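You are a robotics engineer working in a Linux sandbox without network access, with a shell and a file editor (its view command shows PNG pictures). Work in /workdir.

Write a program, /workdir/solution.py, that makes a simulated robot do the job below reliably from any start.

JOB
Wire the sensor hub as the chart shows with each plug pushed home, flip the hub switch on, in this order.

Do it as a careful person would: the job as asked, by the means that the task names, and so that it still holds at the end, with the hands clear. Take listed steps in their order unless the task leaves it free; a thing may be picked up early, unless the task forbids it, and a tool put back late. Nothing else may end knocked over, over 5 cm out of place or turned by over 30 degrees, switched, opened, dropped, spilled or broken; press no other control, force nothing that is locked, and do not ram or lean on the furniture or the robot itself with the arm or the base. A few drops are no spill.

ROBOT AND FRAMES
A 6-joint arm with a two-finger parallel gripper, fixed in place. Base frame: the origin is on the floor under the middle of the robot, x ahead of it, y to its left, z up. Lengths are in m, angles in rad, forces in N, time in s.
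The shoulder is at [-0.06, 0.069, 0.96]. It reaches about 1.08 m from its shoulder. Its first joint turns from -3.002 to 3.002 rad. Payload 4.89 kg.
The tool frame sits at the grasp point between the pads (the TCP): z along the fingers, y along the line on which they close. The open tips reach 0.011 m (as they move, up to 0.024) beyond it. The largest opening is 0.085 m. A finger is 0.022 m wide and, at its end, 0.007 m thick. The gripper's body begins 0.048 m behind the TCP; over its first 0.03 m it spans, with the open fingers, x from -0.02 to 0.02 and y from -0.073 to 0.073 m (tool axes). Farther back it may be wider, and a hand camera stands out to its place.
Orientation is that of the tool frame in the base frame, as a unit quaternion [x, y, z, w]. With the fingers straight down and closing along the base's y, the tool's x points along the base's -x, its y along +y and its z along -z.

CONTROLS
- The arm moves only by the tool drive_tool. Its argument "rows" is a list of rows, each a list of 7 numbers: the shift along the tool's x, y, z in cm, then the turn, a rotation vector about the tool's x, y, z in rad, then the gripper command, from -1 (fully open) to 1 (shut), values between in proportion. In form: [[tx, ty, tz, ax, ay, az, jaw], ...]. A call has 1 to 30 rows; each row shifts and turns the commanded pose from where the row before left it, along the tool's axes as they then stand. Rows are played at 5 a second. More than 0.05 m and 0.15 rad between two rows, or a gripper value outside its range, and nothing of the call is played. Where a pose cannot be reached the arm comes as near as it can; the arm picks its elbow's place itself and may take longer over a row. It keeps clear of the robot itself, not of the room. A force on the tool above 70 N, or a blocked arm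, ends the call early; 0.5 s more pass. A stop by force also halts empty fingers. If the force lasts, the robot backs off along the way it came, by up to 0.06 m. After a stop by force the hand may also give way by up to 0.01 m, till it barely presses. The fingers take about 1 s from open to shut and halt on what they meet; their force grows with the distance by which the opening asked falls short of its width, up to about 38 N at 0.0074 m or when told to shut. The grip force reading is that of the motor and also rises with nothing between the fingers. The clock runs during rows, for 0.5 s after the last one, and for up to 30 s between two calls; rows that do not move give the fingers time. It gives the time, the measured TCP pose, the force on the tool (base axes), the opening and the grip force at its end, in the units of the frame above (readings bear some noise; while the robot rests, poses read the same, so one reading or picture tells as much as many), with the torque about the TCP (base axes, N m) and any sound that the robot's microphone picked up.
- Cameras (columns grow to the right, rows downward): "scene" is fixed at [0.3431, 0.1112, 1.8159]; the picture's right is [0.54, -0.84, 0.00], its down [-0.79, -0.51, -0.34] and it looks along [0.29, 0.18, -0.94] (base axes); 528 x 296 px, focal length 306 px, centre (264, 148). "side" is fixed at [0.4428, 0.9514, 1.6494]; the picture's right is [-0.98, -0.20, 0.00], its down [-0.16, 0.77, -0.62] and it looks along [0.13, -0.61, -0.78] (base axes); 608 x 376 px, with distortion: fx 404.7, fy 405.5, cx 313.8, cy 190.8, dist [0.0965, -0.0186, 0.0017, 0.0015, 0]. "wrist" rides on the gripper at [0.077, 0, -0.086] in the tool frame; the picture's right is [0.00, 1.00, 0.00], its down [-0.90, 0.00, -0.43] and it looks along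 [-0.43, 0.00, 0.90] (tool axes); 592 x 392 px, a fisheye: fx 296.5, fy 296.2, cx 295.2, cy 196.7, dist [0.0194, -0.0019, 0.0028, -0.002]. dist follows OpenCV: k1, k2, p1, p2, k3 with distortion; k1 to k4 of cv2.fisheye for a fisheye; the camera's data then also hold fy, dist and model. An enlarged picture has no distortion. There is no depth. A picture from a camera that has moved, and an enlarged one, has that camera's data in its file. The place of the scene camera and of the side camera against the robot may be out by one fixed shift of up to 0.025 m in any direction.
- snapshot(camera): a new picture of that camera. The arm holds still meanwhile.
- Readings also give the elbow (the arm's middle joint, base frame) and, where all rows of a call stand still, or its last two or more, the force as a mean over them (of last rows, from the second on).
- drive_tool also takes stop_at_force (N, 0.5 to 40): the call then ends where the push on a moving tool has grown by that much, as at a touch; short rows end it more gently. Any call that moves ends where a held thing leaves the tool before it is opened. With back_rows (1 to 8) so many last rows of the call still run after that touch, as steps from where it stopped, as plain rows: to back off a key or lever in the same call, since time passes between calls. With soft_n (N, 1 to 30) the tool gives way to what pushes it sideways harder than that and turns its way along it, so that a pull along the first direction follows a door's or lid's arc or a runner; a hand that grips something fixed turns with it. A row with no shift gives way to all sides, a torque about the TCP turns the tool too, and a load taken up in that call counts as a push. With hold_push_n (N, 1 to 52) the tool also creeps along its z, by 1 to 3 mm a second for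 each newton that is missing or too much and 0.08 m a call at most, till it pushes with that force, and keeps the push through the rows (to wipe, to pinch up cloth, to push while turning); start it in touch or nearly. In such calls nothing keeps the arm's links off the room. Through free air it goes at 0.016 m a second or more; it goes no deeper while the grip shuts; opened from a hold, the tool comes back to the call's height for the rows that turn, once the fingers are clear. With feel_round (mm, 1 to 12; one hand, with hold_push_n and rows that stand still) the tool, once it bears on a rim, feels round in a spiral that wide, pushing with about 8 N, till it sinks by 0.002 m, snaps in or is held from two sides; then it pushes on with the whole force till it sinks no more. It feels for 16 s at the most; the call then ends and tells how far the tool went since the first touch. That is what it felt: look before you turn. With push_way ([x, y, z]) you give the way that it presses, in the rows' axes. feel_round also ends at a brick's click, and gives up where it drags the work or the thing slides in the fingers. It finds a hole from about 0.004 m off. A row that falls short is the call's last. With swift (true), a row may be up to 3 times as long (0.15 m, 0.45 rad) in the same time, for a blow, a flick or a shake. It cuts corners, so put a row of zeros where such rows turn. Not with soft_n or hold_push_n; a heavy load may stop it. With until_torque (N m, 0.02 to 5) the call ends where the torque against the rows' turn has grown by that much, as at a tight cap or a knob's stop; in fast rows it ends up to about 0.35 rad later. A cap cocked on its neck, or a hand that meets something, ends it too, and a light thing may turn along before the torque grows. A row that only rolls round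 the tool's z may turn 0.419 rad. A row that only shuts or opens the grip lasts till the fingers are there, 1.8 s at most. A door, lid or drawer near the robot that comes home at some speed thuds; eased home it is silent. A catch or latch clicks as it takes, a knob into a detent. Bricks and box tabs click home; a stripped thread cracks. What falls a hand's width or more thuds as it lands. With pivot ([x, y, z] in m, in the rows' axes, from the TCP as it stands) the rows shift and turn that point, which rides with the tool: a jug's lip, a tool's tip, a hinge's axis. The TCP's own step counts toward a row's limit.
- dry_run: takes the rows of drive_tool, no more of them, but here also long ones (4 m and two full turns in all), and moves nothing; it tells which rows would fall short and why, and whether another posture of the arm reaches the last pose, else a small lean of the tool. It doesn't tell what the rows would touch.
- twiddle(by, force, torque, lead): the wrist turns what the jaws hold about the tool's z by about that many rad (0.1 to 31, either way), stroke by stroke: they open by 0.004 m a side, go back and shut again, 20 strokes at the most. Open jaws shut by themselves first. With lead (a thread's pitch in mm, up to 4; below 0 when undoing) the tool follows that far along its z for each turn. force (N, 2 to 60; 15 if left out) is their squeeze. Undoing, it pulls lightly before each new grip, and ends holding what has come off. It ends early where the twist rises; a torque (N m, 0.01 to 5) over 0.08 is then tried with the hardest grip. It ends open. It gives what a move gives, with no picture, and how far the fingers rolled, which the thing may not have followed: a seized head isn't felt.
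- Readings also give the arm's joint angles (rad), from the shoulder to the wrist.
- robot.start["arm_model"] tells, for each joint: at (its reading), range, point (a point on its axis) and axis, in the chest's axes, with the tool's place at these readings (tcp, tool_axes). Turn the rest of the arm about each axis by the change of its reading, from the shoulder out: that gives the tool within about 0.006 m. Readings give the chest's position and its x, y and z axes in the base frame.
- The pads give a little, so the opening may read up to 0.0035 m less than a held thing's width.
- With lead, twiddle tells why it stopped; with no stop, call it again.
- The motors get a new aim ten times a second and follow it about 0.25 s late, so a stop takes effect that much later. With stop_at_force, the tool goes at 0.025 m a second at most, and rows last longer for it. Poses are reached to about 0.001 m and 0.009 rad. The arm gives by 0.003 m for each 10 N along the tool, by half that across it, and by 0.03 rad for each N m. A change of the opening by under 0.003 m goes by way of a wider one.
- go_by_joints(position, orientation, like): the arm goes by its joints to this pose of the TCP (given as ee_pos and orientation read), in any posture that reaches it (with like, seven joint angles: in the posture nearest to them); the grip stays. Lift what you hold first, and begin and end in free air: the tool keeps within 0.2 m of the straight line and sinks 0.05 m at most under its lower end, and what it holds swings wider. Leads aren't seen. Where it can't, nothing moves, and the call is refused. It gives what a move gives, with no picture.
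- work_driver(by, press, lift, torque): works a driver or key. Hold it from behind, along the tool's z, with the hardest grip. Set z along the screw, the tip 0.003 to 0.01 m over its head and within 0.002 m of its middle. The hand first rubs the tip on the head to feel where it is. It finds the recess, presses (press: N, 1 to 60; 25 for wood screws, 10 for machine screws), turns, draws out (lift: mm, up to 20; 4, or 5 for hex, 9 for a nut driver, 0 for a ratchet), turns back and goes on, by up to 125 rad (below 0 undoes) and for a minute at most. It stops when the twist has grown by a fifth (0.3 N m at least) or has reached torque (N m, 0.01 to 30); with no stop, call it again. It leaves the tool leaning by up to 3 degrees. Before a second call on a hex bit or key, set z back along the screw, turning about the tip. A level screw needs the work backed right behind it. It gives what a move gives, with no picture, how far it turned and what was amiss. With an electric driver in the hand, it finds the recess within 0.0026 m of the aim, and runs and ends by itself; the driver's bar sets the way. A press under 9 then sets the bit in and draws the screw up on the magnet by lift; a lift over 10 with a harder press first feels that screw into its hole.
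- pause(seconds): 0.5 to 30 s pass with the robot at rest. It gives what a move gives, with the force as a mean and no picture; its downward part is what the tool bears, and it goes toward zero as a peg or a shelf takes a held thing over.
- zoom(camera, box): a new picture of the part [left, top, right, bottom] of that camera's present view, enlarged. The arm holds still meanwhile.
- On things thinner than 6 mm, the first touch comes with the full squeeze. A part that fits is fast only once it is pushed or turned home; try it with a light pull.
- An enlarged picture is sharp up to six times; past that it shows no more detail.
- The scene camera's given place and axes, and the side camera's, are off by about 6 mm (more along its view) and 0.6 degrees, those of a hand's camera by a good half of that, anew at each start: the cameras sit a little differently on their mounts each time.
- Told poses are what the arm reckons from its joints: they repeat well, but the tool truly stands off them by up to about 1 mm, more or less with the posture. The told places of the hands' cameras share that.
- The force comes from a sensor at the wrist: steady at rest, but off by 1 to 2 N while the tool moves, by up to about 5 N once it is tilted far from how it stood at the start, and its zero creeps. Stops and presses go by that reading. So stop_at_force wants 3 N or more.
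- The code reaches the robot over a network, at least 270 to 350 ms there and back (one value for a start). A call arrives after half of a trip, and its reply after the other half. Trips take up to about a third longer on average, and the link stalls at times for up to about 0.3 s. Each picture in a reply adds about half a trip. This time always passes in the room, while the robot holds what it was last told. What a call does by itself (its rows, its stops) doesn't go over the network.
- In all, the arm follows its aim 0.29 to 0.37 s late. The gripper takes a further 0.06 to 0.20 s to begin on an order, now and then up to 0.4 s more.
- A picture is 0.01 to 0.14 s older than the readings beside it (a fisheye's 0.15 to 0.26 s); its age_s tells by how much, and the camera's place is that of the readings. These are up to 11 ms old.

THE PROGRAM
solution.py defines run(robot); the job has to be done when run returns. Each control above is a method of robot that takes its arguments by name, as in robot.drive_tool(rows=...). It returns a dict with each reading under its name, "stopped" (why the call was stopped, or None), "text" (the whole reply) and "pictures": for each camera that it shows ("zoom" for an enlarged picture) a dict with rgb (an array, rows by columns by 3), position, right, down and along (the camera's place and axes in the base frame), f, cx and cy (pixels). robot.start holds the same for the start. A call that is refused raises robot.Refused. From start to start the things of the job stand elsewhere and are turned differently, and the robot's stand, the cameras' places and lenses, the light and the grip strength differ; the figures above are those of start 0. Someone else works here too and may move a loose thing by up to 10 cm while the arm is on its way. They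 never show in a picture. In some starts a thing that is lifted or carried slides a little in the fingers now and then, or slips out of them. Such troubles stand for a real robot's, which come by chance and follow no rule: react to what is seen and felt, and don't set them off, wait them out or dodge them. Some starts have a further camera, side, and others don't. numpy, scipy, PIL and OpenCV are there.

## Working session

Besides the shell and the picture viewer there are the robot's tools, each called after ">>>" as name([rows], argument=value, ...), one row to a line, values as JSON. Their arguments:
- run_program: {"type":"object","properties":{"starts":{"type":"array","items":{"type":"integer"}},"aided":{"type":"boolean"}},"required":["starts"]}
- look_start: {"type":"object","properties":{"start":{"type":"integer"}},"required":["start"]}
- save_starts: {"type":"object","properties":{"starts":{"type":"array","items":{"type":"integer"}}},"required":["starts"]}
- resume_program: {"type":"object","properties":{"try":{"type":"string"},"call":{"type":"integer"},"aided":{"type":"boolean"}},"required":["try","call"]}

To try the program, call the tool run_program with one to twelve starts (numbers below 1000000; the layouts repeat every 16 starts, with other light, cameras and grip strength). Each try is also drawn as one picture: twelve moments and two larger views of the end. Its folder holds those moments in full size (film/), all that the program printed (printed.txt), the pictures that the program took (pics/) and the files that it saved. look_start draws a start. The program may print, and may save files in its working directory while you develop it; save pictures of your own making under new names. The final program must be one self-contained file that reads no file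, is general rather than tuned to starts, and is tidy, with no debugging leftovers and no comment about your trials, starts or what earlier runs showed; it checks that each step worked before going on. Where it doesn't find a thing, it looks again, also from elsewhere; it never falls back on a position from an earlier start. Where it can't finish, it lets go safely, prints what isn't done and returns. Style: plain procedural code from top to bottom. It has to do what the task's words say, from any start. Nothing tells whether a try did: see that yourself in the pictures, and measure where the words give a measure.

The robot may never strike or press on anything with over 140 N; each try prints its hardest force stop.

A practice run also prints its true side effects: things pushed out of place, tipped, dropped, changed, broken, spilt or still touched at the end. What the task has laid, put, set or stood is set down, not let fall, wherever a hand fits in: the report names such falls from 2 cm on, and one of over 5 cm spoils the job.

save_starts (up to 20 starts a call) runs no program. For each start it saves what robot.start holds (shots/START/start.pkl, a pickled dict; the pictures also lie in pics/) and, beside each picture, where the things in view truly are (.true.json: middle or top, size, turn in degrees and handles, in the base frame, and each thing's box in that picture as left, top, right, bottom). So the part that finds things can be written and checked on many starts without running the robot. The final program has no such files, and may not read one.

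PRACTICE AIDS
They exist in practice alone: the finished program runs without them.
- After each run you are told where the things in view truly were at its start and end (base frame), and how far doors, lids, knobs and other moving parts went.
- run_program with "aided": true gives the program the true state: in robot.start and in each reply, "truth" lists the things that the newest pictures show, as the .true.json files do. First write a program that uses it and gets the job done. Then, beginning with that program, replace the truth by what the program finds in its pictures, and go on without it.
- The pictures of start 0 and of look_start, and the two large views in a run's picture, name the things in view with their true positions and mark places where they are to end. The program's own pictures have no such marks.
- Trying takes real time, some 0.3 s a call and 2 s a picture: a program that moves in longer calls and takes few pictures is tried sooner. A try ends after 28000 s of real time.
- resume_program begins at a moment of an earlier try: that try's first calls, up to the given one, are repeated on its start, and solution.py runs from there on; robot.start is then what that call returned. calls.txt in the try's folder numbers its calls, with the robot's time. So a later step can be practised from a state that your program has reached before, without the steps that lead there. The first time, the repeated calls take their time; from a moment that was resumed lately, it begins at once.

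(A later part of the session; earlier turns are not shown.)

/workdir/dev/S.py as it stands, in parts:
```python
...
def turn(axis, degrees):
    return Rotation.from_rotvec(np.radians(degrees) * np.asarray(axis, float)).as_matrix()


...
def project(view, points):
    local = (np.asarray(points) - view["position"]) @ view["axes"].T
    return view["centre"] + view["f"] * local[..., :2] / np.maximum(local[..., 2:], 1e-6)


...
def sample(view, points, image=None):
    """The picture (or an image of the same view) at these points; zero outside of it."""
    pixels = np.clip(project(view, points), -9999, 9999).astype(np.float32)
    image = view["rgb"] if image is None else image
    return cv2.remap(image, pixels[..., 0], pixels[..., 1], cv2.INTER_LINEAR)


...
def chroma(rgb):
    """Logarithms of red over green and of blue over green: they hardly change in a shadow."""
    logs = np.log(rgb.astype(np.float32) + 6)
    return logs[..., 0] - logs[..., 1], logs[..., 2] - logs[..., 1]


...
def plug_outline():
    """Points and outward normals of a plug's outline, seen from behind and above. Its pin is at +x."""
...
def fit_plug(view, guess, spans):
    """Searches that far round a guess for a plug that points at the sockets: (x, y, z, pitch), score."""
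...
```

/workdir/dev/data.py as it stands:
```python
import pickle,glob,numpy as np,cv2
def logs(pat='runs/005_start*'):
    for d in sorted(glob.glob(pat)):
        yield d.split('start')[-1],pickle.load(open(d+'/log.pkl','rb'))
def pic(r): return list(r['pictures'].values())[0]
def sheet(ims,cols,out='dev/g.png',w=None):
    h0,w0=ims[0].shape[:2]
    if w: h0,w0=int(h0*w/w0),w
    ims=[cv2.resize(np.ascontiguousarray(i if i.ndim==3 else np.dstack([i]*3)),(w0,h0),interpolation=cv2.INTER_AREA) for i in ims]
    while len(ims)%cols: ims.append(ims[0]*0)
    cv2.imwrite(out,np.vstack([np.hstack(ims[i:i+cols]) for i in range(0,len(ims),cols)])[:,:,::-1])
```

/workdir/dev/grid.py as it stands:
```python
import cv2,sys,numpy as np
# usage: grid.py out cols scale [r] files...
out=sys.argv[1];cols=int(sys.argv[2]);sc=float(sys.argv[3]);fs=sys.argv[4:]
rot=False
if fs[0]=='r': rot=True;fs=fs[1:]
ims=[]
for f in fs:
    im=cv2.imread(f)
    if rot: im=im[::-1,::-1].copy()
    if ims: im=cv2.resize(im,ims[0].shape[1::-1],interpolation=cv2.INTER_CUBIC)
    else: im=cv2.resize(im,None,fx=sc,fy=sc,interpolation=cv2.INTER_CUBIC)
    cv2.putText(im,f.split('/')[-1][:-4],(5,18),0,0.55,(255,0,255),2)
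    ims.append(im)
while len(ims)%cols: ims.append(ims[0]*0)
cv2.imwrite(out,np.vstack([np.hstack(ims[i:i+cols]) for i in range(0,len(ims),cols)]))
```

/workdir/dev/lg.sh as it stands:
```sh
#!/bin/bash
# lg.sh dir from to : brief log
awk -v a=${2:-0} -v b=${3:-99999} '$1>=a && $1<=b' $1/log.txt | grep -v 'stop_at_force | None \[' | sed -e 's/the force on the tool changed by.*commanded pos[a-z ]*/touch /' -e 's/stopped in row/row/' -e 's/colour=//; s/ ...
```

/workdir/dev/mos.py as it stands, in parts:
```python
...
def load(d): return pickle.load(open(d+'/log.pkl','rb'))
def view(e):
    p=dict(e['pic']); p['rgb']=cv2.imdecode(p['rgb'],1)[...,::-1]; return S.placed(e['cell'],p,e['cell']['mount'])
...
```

>>> run_program(starts=[0], aided=true)

```text
start 0: the program ran to its end; ended at 88 s after 45 calls; force stops 0; side effects: none; picture: runs/008_start0/film.png
truly, at the start (base frame, m): green lead middle [0.673, 0.043, 0.743]; green plug middle [0.712, 0.175, 0.747], turned 64.0 degrees; green plug middle [0.748, 0.159, 0.747], turned 67.0 degrees; yellow lead middle [0.568, 0.032, 0.743]; yellow plug middle [0.582, 0.17, 0.747], turned 68.0 degrees; yellow plug middle [0.62, 0.16, 0.747], turned 77.0 degrees; blue lead middle [0.686, 0.695, 0.743]; blue plug middle [0.614, 0.578, 0.747], turned 67.0 degrees; blue plug middle [0.651, 0.562, 0.747], turned 74.0 degrees; red lead middle [0.736, 0.61, 0.743]; red plug middle [0.707, 0.475, 0.747], turned 93.0 degrees; red plug middle [0.747, 0.472, 0.747], turned 85.0 degrees; white lead middle [0.627, 0.32, 0.743]; white plug middle [0.589, 0.452, 0.747], turned 97.0 degrees; white plug middle [0.628, 0.457, 0.747], turned 99.0 degrees; hub switch middle [0.84, 0.285, 0.823], turned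 to 0.0 degrees (shut 0.0, open 90.0)
truly, at the end (base frame, m): green lead middle [0.673, 0.043, 0.743]; green plug middle [0.712, 0.175, 0.747], turned 64.0 degrees; green plug middle [0.748, 0.159, 0.747], turned 67.0 degrees; yellow lead middle [0.553, 0.129, 0.677]; yellow plug middle [0.53, 0.091, 0.474], turned -42.0 degrees; yellow plug middle [0.642, 0.292, 0.751], turned -33.0 degrees; blue lead middle [0.686, 0.695, 0.743]; blue plug middle [0.614, 0.578, 0.747], turned 67.0 degrees; blue plug middle [0.651, 0.562, 0.747], turned 74.0 degrees; red lead middle [0.736, 0.61, 0.743]; red plug middle [0.707, 0.475, 0.747], turned 93.0 degrees; red plug middle [0.747, 0.472, 0.747], turned 85.0 degrees; white lead middle [0.627, 0.32, 0.743]; white plug middle [0.589, 0.452, 0.747], turned 97.0 degrees; white plug middle [0.628, 0.457, 0.747], turned 96.0 degrees; hub switch middle [0.84, 0.285, 0.823], turned to 0.0 degrees (shut 0.0, open 90.0)
truly, parts that move: hub switch turns from 0 (shut) to 90 (open) degrees: 0 at the start, 0 to 0 on the way, 0 at the end
True 75.0
0.08 [-0.168 -0.124  0.079] [('l', [-0.221, -0.251, 0.017]), ('p', [-0.208, -0.115, 0.007]), ('p', [-0.169, -0.126, 0.061])] [-1.1 -0.4 -0.8]
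0.14 [-0.168 -0.124  0.14 ] [('l', [-0.201, -0.248, 0.041]), ('p', [-0.208, -0.115, 0.007]), ('p', [-0.169, -0.126, 0.122])] [-0.4  0.3 -0.5]
0.2 [-0.168 -0.124  0.2  ] [('l', [-0.199, -0.245, 0.08]), ('p', [-0.207, -0.113, 0.008]), ('p', [-0.169, -0.126, 0.182])] [-0.9 -0.9 -0.6]
0.28 [-0.169 -0.124  0.279] [('l', [-0.202, -0.235, 0.136]), ('p', [-0.206, -0.11, 0.012]), ('p', [-0.169, -0.126, 0.262])] [-0.3 -0.2 -0.7]
0.36 [-0.167 -0.125  0.36 ] [('l', [-0.189, -0.218, 0.18]), ('p', [-0.216, -0.106, 0.013]), ('p', [-0.168, -0.126, 0.342])] [-0.9  0.8 -1.7]
0.46 [-0.168 -0.124  0.46 ] [('l', [-0.184, -0.204, 0.256]), ('p', [-0.215, -0.159, 0.026]), ('p', [-0.169, -0.126, 0.443])] [ 0.1  0.  -0.6]
over [-0.13  -0.35   0.461] [('l', [-0.145, -0.433, 0.257]), ('p', [-0.178, -0.397, 0.026]), ('p', [-0.131, -0.352, 0.443])] [-0.7 -1.1 -1.6]
lay [-0.13  -0.33   0.361] [('l', [-0.118, -0.461, 0.197]), ('p', [-0.169, -0.411, 0.015]), ('p', [-0.131, -0.331, 0.342])] [ 0.  -0.5  1. ]
lay [-0.13  -0.249  0.261] [('l', [-0.223, -0.312, 0.056]), ('p', [-0.277, -0.319, -0.181]), ('p', [-0.131, -0.251, 0.243])] [-1.1 -0.2 -1.1]
lay [-0.131 -0.12   0.15 ] [('l', [-0.228, -0.245, -0.017]), ('p', [-0.264, -0.263, -0.245]), ('p', [-0.131, -0.122, 0.133])] [-1.  -0.9 -0.6]
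lay [-0.13 -0.    0.06] [('l', [-0.234, -0.152, -0.052]), ('p', [-0.269, -0.18, -0.259]), ('p', [-0.131, -0.002, 0.042])] [-0.6 -0.8 -0.3]
```

```bash
cd /workdir; ls runs/008_start0/pics/*.png | tail -14; python3 dev/grid.py dev/g.png 4 0.66 $(ls runs/008_start0/pics/*zoom.png | tail -12)
```

```text
runs/008_start0/pics/000_wrist.png
runs/008_start0/pics/002_zoom.png
runs/008_start0/pics/011_zoom.png
runs/008_start0/pics/015_zoom.png
runs/008_start0/pics/019_zoom.png
runs/008_start0/pics/022_zoom.png
runs/008_start0/pics/026_zoom.png
runs/008_start0/pics/030_zoom.png
runs/008_start0/pics/034_zoom.png
runs/008_start0/pics/038_zoom.png
runs/008_start0/pics/042_zoom.png
runs/008_start0/pics/046_zoom.png
runs/008_start0/pics/050_zoom.png
runs/008_start0/pics/058_zoom.png
```

View /workdir/dev/g.png

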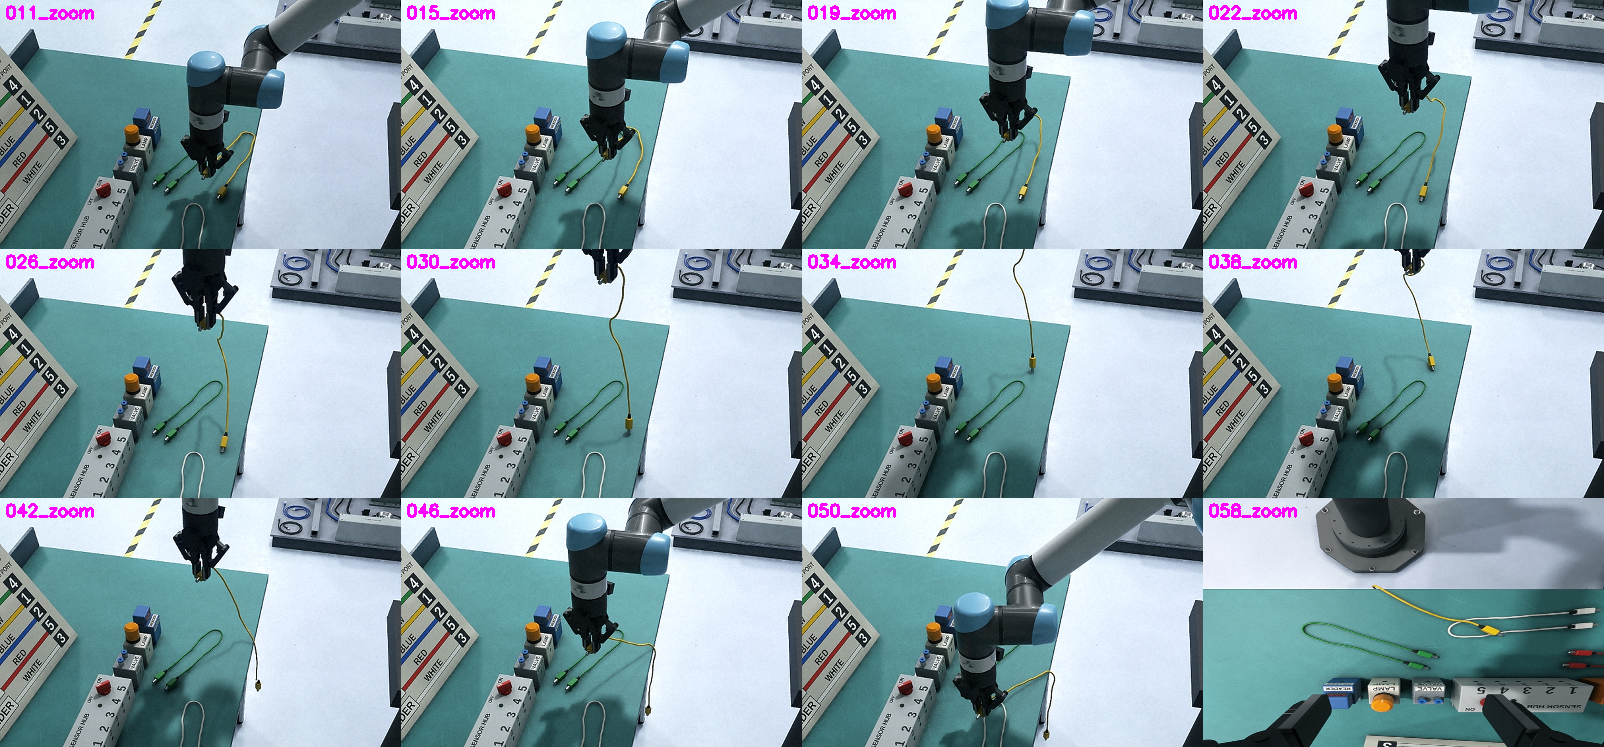

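```bash
cd /workdir
cat > dev/t11.py <<'E'
import sys; sys.path.insert(0,'dev')
from mos import *
np.set_printoptions(precision=2,suppress=True,linewidth=200)
ims=[];res=[]
for d in ('007_start48','007_start49'):
    for e in load('runs/'+d):
        if e['box']!=tuple(S.HAND_BOX): continue
        v=view(e); pos,ax=e['pose']; c=e['cell']
        tp=[((np.array(x['centre'])-c['origin'])@c['axes'],x['name']) for x in e['truth'] if x['name'].endswith('plug')]
        t,name=min(tp,key=lambda q:np.linalg.norm(q[0]-pos))
        pose,sc=S.fit_plug(v,[*(pos+ax@S.PLUG_IN_TOOL),0],[0.013,0.001,0.009,25])
        P,N=S.plug_outline(); R=S.turn(S.Y,-pose[3]); im=v['rgb'].copy()
        for u in S.project(v,pose[:3]+P@R.T): cv2.circle(im,tuple(np.round(u).astype(int).tolist()),1,(255,0,255),-1)
        ims.append(im[::-1,::-1][60:560,170:420]); res.append([*((t-pose[:3])*1000),pose[3],sc])
        if len(ims)>=30: break
print(np.median(res,0),np.std(res,0))
sheet([ims[i] for i in (0,1,7,9,10,11)],6)
E
python3 dev/t11.py; grep -n -i "force" runs/007_start48/calls.txt | grep -v "as much as" | grep -v stop_at | head; grep "^ *[0-9.]* c[0-9]* *|" runs/007_start48/log.txt | cut -c1-170 | sort -k4,8 | uniq -c -f2 -w40 | head -20
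```

```text
[-1.43 -1.28  2.03  1.6   0.51] [1.03 1.13 2.78 8.86 0.05]
      1 1346.5 c593        | None heard: pop [-102.4 -267.2 48.1] F 0 2 0 w 7.1
      1 1023.3 c442        | stopped in row 18: the force on the tool passed its limit at 87 N (the readings are from a heard: pop [-135.4 93.7 67.1] F 0 0 -1 w 15.1
```

View /workdir/dev/g.png

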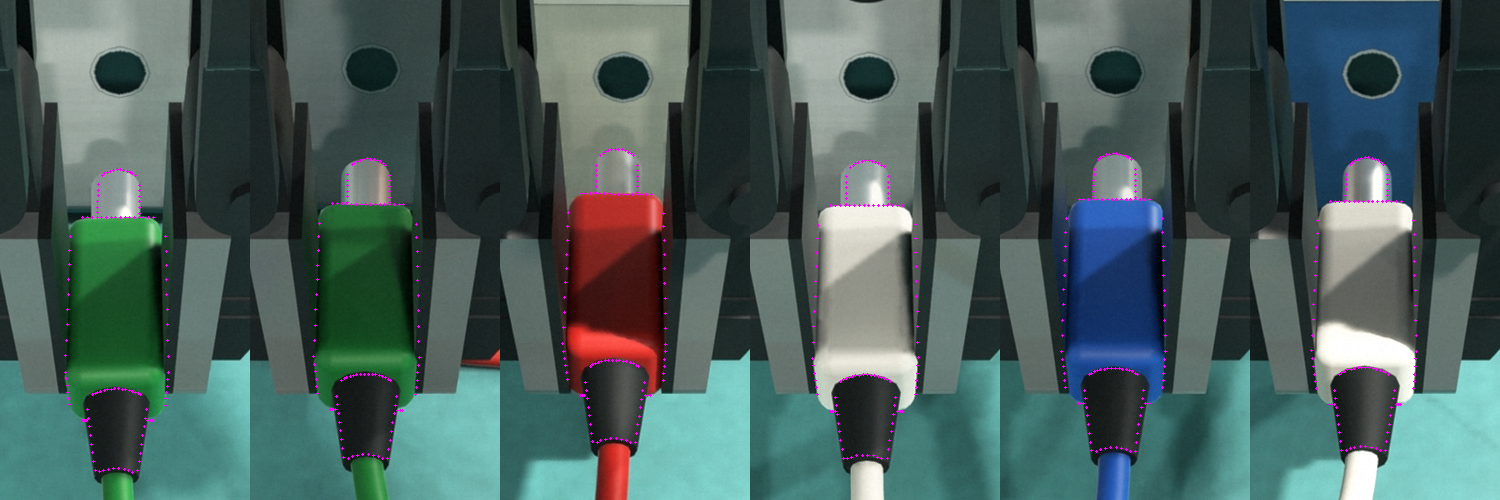

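```bash
cd /workdir; dev/lg.sh runs/007_start48 990 1034 180; python3 dev/mos.py 007_start48:380:480; cp dev/g.png dev/g2.png
cat > dev/t12.py <<'E'
import sys; sys.path.insert(0,'dev')
from mos import *
from scipy.optimize import minimize
np.set_printoptions(precision=2,suppress=True,linewidth=200)
X,Y,Z=np.eye(3)
D=[]
for d in ('007_start48','007_start49'):
    for e in load('runs/'+d):
        if e['box']!=tuple(S.HAND_BOX): continue
        v=view(e); pos,ax=e['pose']; c=e['cell']
        pose,sc=S.fit_plug(v,[*(pos+ax@S.PLUG_IN_TOOL),0],[0.013,0.001,0.009,25])
        t=min([(np.array(x['centre'])-c['origin'])@c['axes'] for x in e['truth'] if x['name'].endswith('plug')],key=lambda q:np.linalg.norm(q-pos))
        if abs(pose[3])>9 or np.linalg.norm(t-pose[:3])>.006: continue
        r,b=S.chroma(v['rgb']); F=cv2.GaussianBlur(np.dstack([r,b,0.7*np.log(v['rgb'].sum(-1,np.float32)+18)]),(0,0),1.2)
        # slide along the sight line to the true distance
        s=(pose[:3]-v['position']); s/=np.linalg.norm(s); p=pose.copy(); p[:3]+=s*((t-pose[:3])@s)
        D.append((v,F,p))
print(len(D))
P,N=S.plug_outline()
groups=[('front',0,16),('pin tip',16,28),('boot base',28,44),('boot end',44,52)]
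for k in (52,85): groups+=[('side',k,k+10),('rear side',k+10,k+16),('bottom',k+16,k+19),('pin side',k+19,k+25),('boot side a',k+25,k+28),('boot side b',k+30,k+33)]
offs=np.arange(-1.5,1.51,.05)/1000
for name,a,b in groups:
    out=[]
    for v,F,p in D:
        R=S.turn(Y,-p[3]); pts=p[:3]+(P[a:b][None]+offs[:,None,None]*N[a:b][None])@R.T
        f=S.sample(v,pts,F); g=np.linalg.norm(f[4:]-f[:-4],axis=-1).mean(1); out.append(offs[2:-2][g.argmax()]*1000)
    print(name,np.percentile(out,[25,50,75]))
E
python3 dev/t12.py
```

```text
 991.3 c429 plug_in yellow True
1002.1 c435 survey y(-222,-104,129;0.67) y(-45,150,-165;0.51)
1002.1 c435 next_step (yellow [-222.0 -104.4] 0.230 110)
1006.3 c437 close_look {yellow [-223.3 -103.2 7.5] yaw=132 score=0.720} err [-0.4 -2.2 0.7]
1018.9 c441 take True {yaw=132 point=[-217.9 -109.1 7.5] ready=True on_body=True plug_yaw=132 cost=15.313} roll 0 w 14.700
1023.3 c442        | row 18: the force on the tool passed its limit at 87 N (the readings are from a heard: pop [-135.4 93.7 67.1] F 0 0 -1 w 15.1
1027.7 c444       stop_at_force | row 10: the force on the tool changed by as much as was asked; the commanded po [-134.6 91.6 33.0] F 0 -0 3 w 15.1
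1033.5 c448 plug_in yellow False
24
front [-0.4  -0.35 -0.25]
pin tip [-0.55 -0.42 -0.29]
boot base [0.3  0.35 0.45]
boot end [-0.01  0.13  0.21]
side [-0.61 -0.47 -0.35]
rear side [-0.31 -0.22 -0.1 ]
bottom [-0.72 -0.65 -0.59]
pin side [-0.56  0.25  0.6 ]
boot side a [0.29 0.3  0.45]
boot side b [0.15 0.23 0.31]
side [-0.65 -0.5  -0.3 ]
rear side [-0.36 -0.1   0.06]
bottom [-0.62 -0.55 -0.49]
pin side [0.28 0.45 0.66]
boot side a [0.15 0.23 0.35]
boot side b [0.   0.05 0.2 ]
```

View /workdir/dev/g2.png

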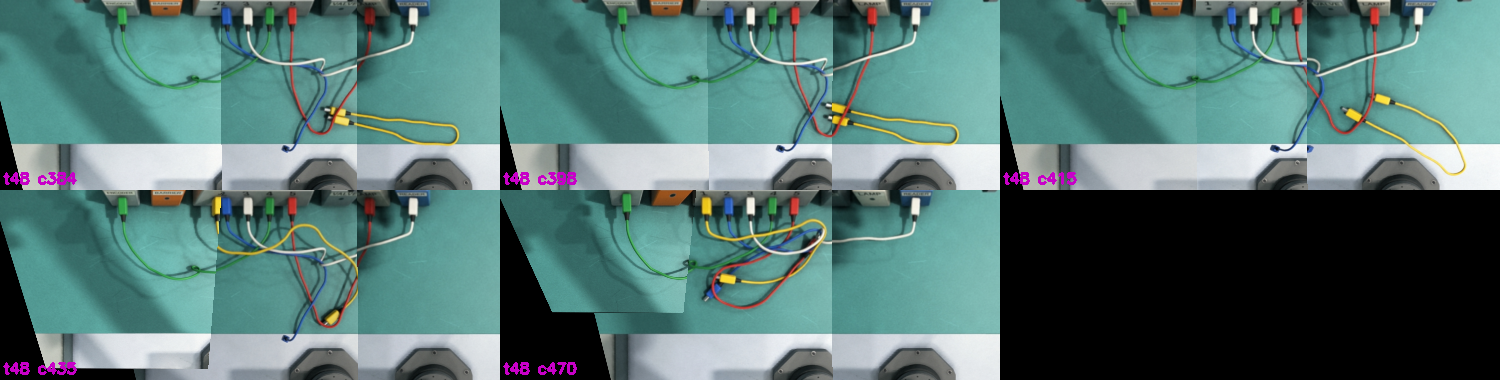

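```bash
cd /workdir
python3 - <<'E'
import pickle,json,glob,numpy as np
np.set_printoptions(precision=3,suppress=True,linewidth=160)
s=pickle.load(open('shots/0/start.pkl','rb')); print(s['arm_model']); print([k for k in s])
for k in range(16):
    s=pickle.load(open(f'shots/{k}/start.pkl','rb'))
    t=[x for f in glob.glob(f'shots/{k}/**/*.true.json',recursive=True) for x in (lambda j: j if isinstance(j,list) else j.get('things',j))(json.load(open(f)))]
    sw=[x for x in t if x['name']=='hub switch'][0]; c=np.array(sw.get('centre') or sw.get('top'))
    m=s['arm_model']; j=m['joints'] if isinstance(m,dict) and 'joints' in m else m
    sh=np.array(s['chest position'])+np.array(j[0]['point'])
    enc=c+[-.065,.315,0]; 
    P={n:sorted({tuple(np.round((np.array(x['centre'])-c+[.05,-.065,0])[:2]*100).astype(int).tolist()) for x in t if x['name']==n+' plug'}) for n in ('green','red','white','yellow','blue')}
    print(k,sh,c[:2],'enc %.3f'%np.linalg.norm((enc-sh)[:2]),*[n[0]+str(v).replace(' ','') for n,v in P.items()])
E
sed -n '53,54p' runs/007_start48/calls.txt | cut -c1-400
```

```text
{'at': [1.04929, 0.01641, 0.0, 1.59261, 1.60902, 1.56975, 1.05034], 'range': [[-2.96706, 2.96706], [-1.65806, 1.95477], [0.0, 0.0], [0.03491, 2.86234], [-1.15192, 4.76475], [-2.96706, 2.96706], [-3.05433, 3.05433]], 'point': [[0.06, 0.0, 0.0], [-0.0597, 0.0688, 0.0], [-0.0597, 0.0688, 0.0], [0.0574, 0.0095, 0.4249], [0.2526, 0.3492, 0.41], [0.1425, 0.4124, 0.41], [0.1922, 0.4992, 0.31]], 'axis': [[0.0, 0.0, 1.0], [-0.867, 0.4982, 0.0], [0.0, 0.0, 0.0], [-0.867, 0.4982, 0.0], [0.867, -0.4982, 0.0], [-0.4982, -0.867, -0.0001], [-0.0009, 0.0007, -1.0]], 'slides': [False, False, False, False, False, False, False], 'tcp': [0.1921, 0.4993, 0.168], 'tool_axes': [[-1.0, 0.001, 0.0009], [0.001, 1.0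, 0.0007], [-0.0009, 0.0007, -1.0]]}
['stopped', 'text', 't', 'ee_pos', 'orientation', 'contact_force', 'torque', 'width', 'grip_force', 'joint angles', 'elbow', 'chest position', 'chest axes', 'pictures', 'arm_model']
53 118.5 s drive_tool
54 131.6 s drive_toolTraceback (most recent call last):
  File "<stdin>", line 9, in <module>
KeyError: 0
```

```bash
cd /workdir; python3 - <<'E'
import pickle,json,glob,numpy as np
np.set_printoptions(precision=3,suppress=True,linewidth=160)
for k in range(16):
    s=pickle.load(open(f'shots/{k}/start.pkl','rb'))
    t=[x for f in glob.glob(f'shots/{k}/**/*.true.json',recursive=True) for x in (lambda j: j if isinstance(j,list) else j.get('things',j))(json.load(open(f)))]
    sw=[x for x in t if x['name']=='hub switch'][0]; c=np.array(sw.get('centre') or sw.get('top'))
    m=s['arm_model']
    sh=np.array(s['chest position'])+np.array(m['point'][0])
    enc=c+[-.065,.315,0]; rd=c+[-.065,-.265,0]
    P={n:sorted({tuple(np.round((np.array(x['centre'])-c+[.05,-.065,0])[:2]*100).astype(int).tolist()) for x in t if x['name']==n+' plug'}) for n in ('green','red','white','yellow','blue')}
    print(k,sh,c[:2],'enc %.3f'%np.linalg.norm((enc-sh)[:2]),*[n[0]+str(v).replace(' ','')[1:-1] for n,v in P.items()])
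E
```

```text
0 [ 0.06 -0.    0.96] [0.84  0.285] enc 0.934 g(-8,-18),(-4,-19) r(-8,12),(-4,12) w(-20,10),(-16,11) y(-21,-18),(-17,-19) b(-18,23),(-14,21)
1 [ 0.06 -0.    0.96] [0.89  0.185] enc 0.914 g(-9,-12),(-5,-13) r(-9,9),(-5,8) w(-21,13),(-18,15) y(-18,-19),(-14,-18) b(-21,23),(-17,24)
2 [0.06 0.   0.96] [0.79  0.235] enc 0.863 g(-9,-10),(-5,-8) r(-12,1),(-8,0) w(-12,18),(-8,18) y(-21,-19),(-18,-21) b(-21,24),(-17,24)
3 [0.06 0.   0.96] [0.94  0.135] enc 0.931 g(-9,-15),(-5,-15) r(-10,12),(-7,14) w(-13,4),(-10,3) y(-18,-23),(-14,-22) b(-18,22),(-15,23)
4 [0.06 0.   0.96] [0.84  0.185] enc 0.872 g(-7,-2),(-3,-3) r(-6,13),(-2,11) w(-22,10),(-18,10) y(-20,-21),(-16,-23) b(-17,18),(-13,18)
5 [0.06 0.   0.96] [0.79  0.285] enc 0.896 g(-9,-9),(-5,-10) r(-11,5),(-7,3) w(-20,6),(-16,6) y(-21,-17),(-17,-19) b(-20,21),(-16,21)
6 [0.06 0.   0.96] [0.89  0.235] enc 0.942 g(-10,-3),(-6,-4) r(-12,10),(-8,9) w(-22,10),(-18,12) y(-20,-20),(-16,-19) b(-17,22),(-13,23)
7 [ 0.06 -0.    0.96] [0.84  0.135] enc 0.845 g(-11,-7),(-8,-6) r(-9,3),(-5,5) w(-18,7),(-15,5) y(-18,-28),(-15,-27) b(-19,24),(-15,22)
8 [0.06 0.   0.96] [0.89  0.185] enc 0.914 g(-10,-14),(-6,-15) r(-10,11),(-6,12) w(-15,5),(-12,2) y(-17,-26),(-13,-26) b(-19,27),(-15,26)
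9 [0.06 0.   0.96] [0.84  0.235] enc 0.902 g(-11,-5),(-8,-5) r(-11,7),(-7,7) w(-21,2),(-18,4) y(-20,-24),(-16,-25) b(-12,20),(-8,20)
10 [0.06 0.   0.96] [0.79  0.135] enc 0.803 g(-9,-7),(-6,-5) r(-8,4),(-5,6) w(-19,3),(-15,2) y(-20,-25),(-16,-25) b(-19,21),(-15,22)
11 [ 0.06 -0.    0.96] [0.84  0.185] enc 0.873 g(-7,-1),(-3,0) r(-9,9),(-5,9) w(-22,3),(-18,3) y(-18,-18),(-14,-19) b(-18,20),(-14,20)
12 [0.06 0.   0.96] [0.89  0.235] enc 0.942 g(-7,-10),(-3,-10) r(-10,0),(-6,-1) w(-22,12),(-18,13) y(-17,-20),(-13,-20) b(-20,24),(-16,23)
13 [0.06 0.   0.96] [0.79  0.185] enc 0.832 g(-8,-4),(-4,-5) r(-9,5),(-5,5) w(-18,13),(-15,11) y(-19,-25),(-15,-24) b(-16,20),(-12,19)
14 [ 0.06 -0.    0.96] [0.74  0.135] enc 0.762 g(-7,-6),(-3,-6) r(-8,10),(-4,8) w(-21,11),(-17,11) y(-20,-22),(-17,-24) b(-20,23),(-16,25)
15 [0.06 0.   0.96] [0.89  0.185] enc 0.914 g(-9,-10),(-5,-12) r(-11,9),(-7,10) w(-19,7),(-15,7) y(-20,-21),(-17,-20) b(-17,18),(-13,20)
```

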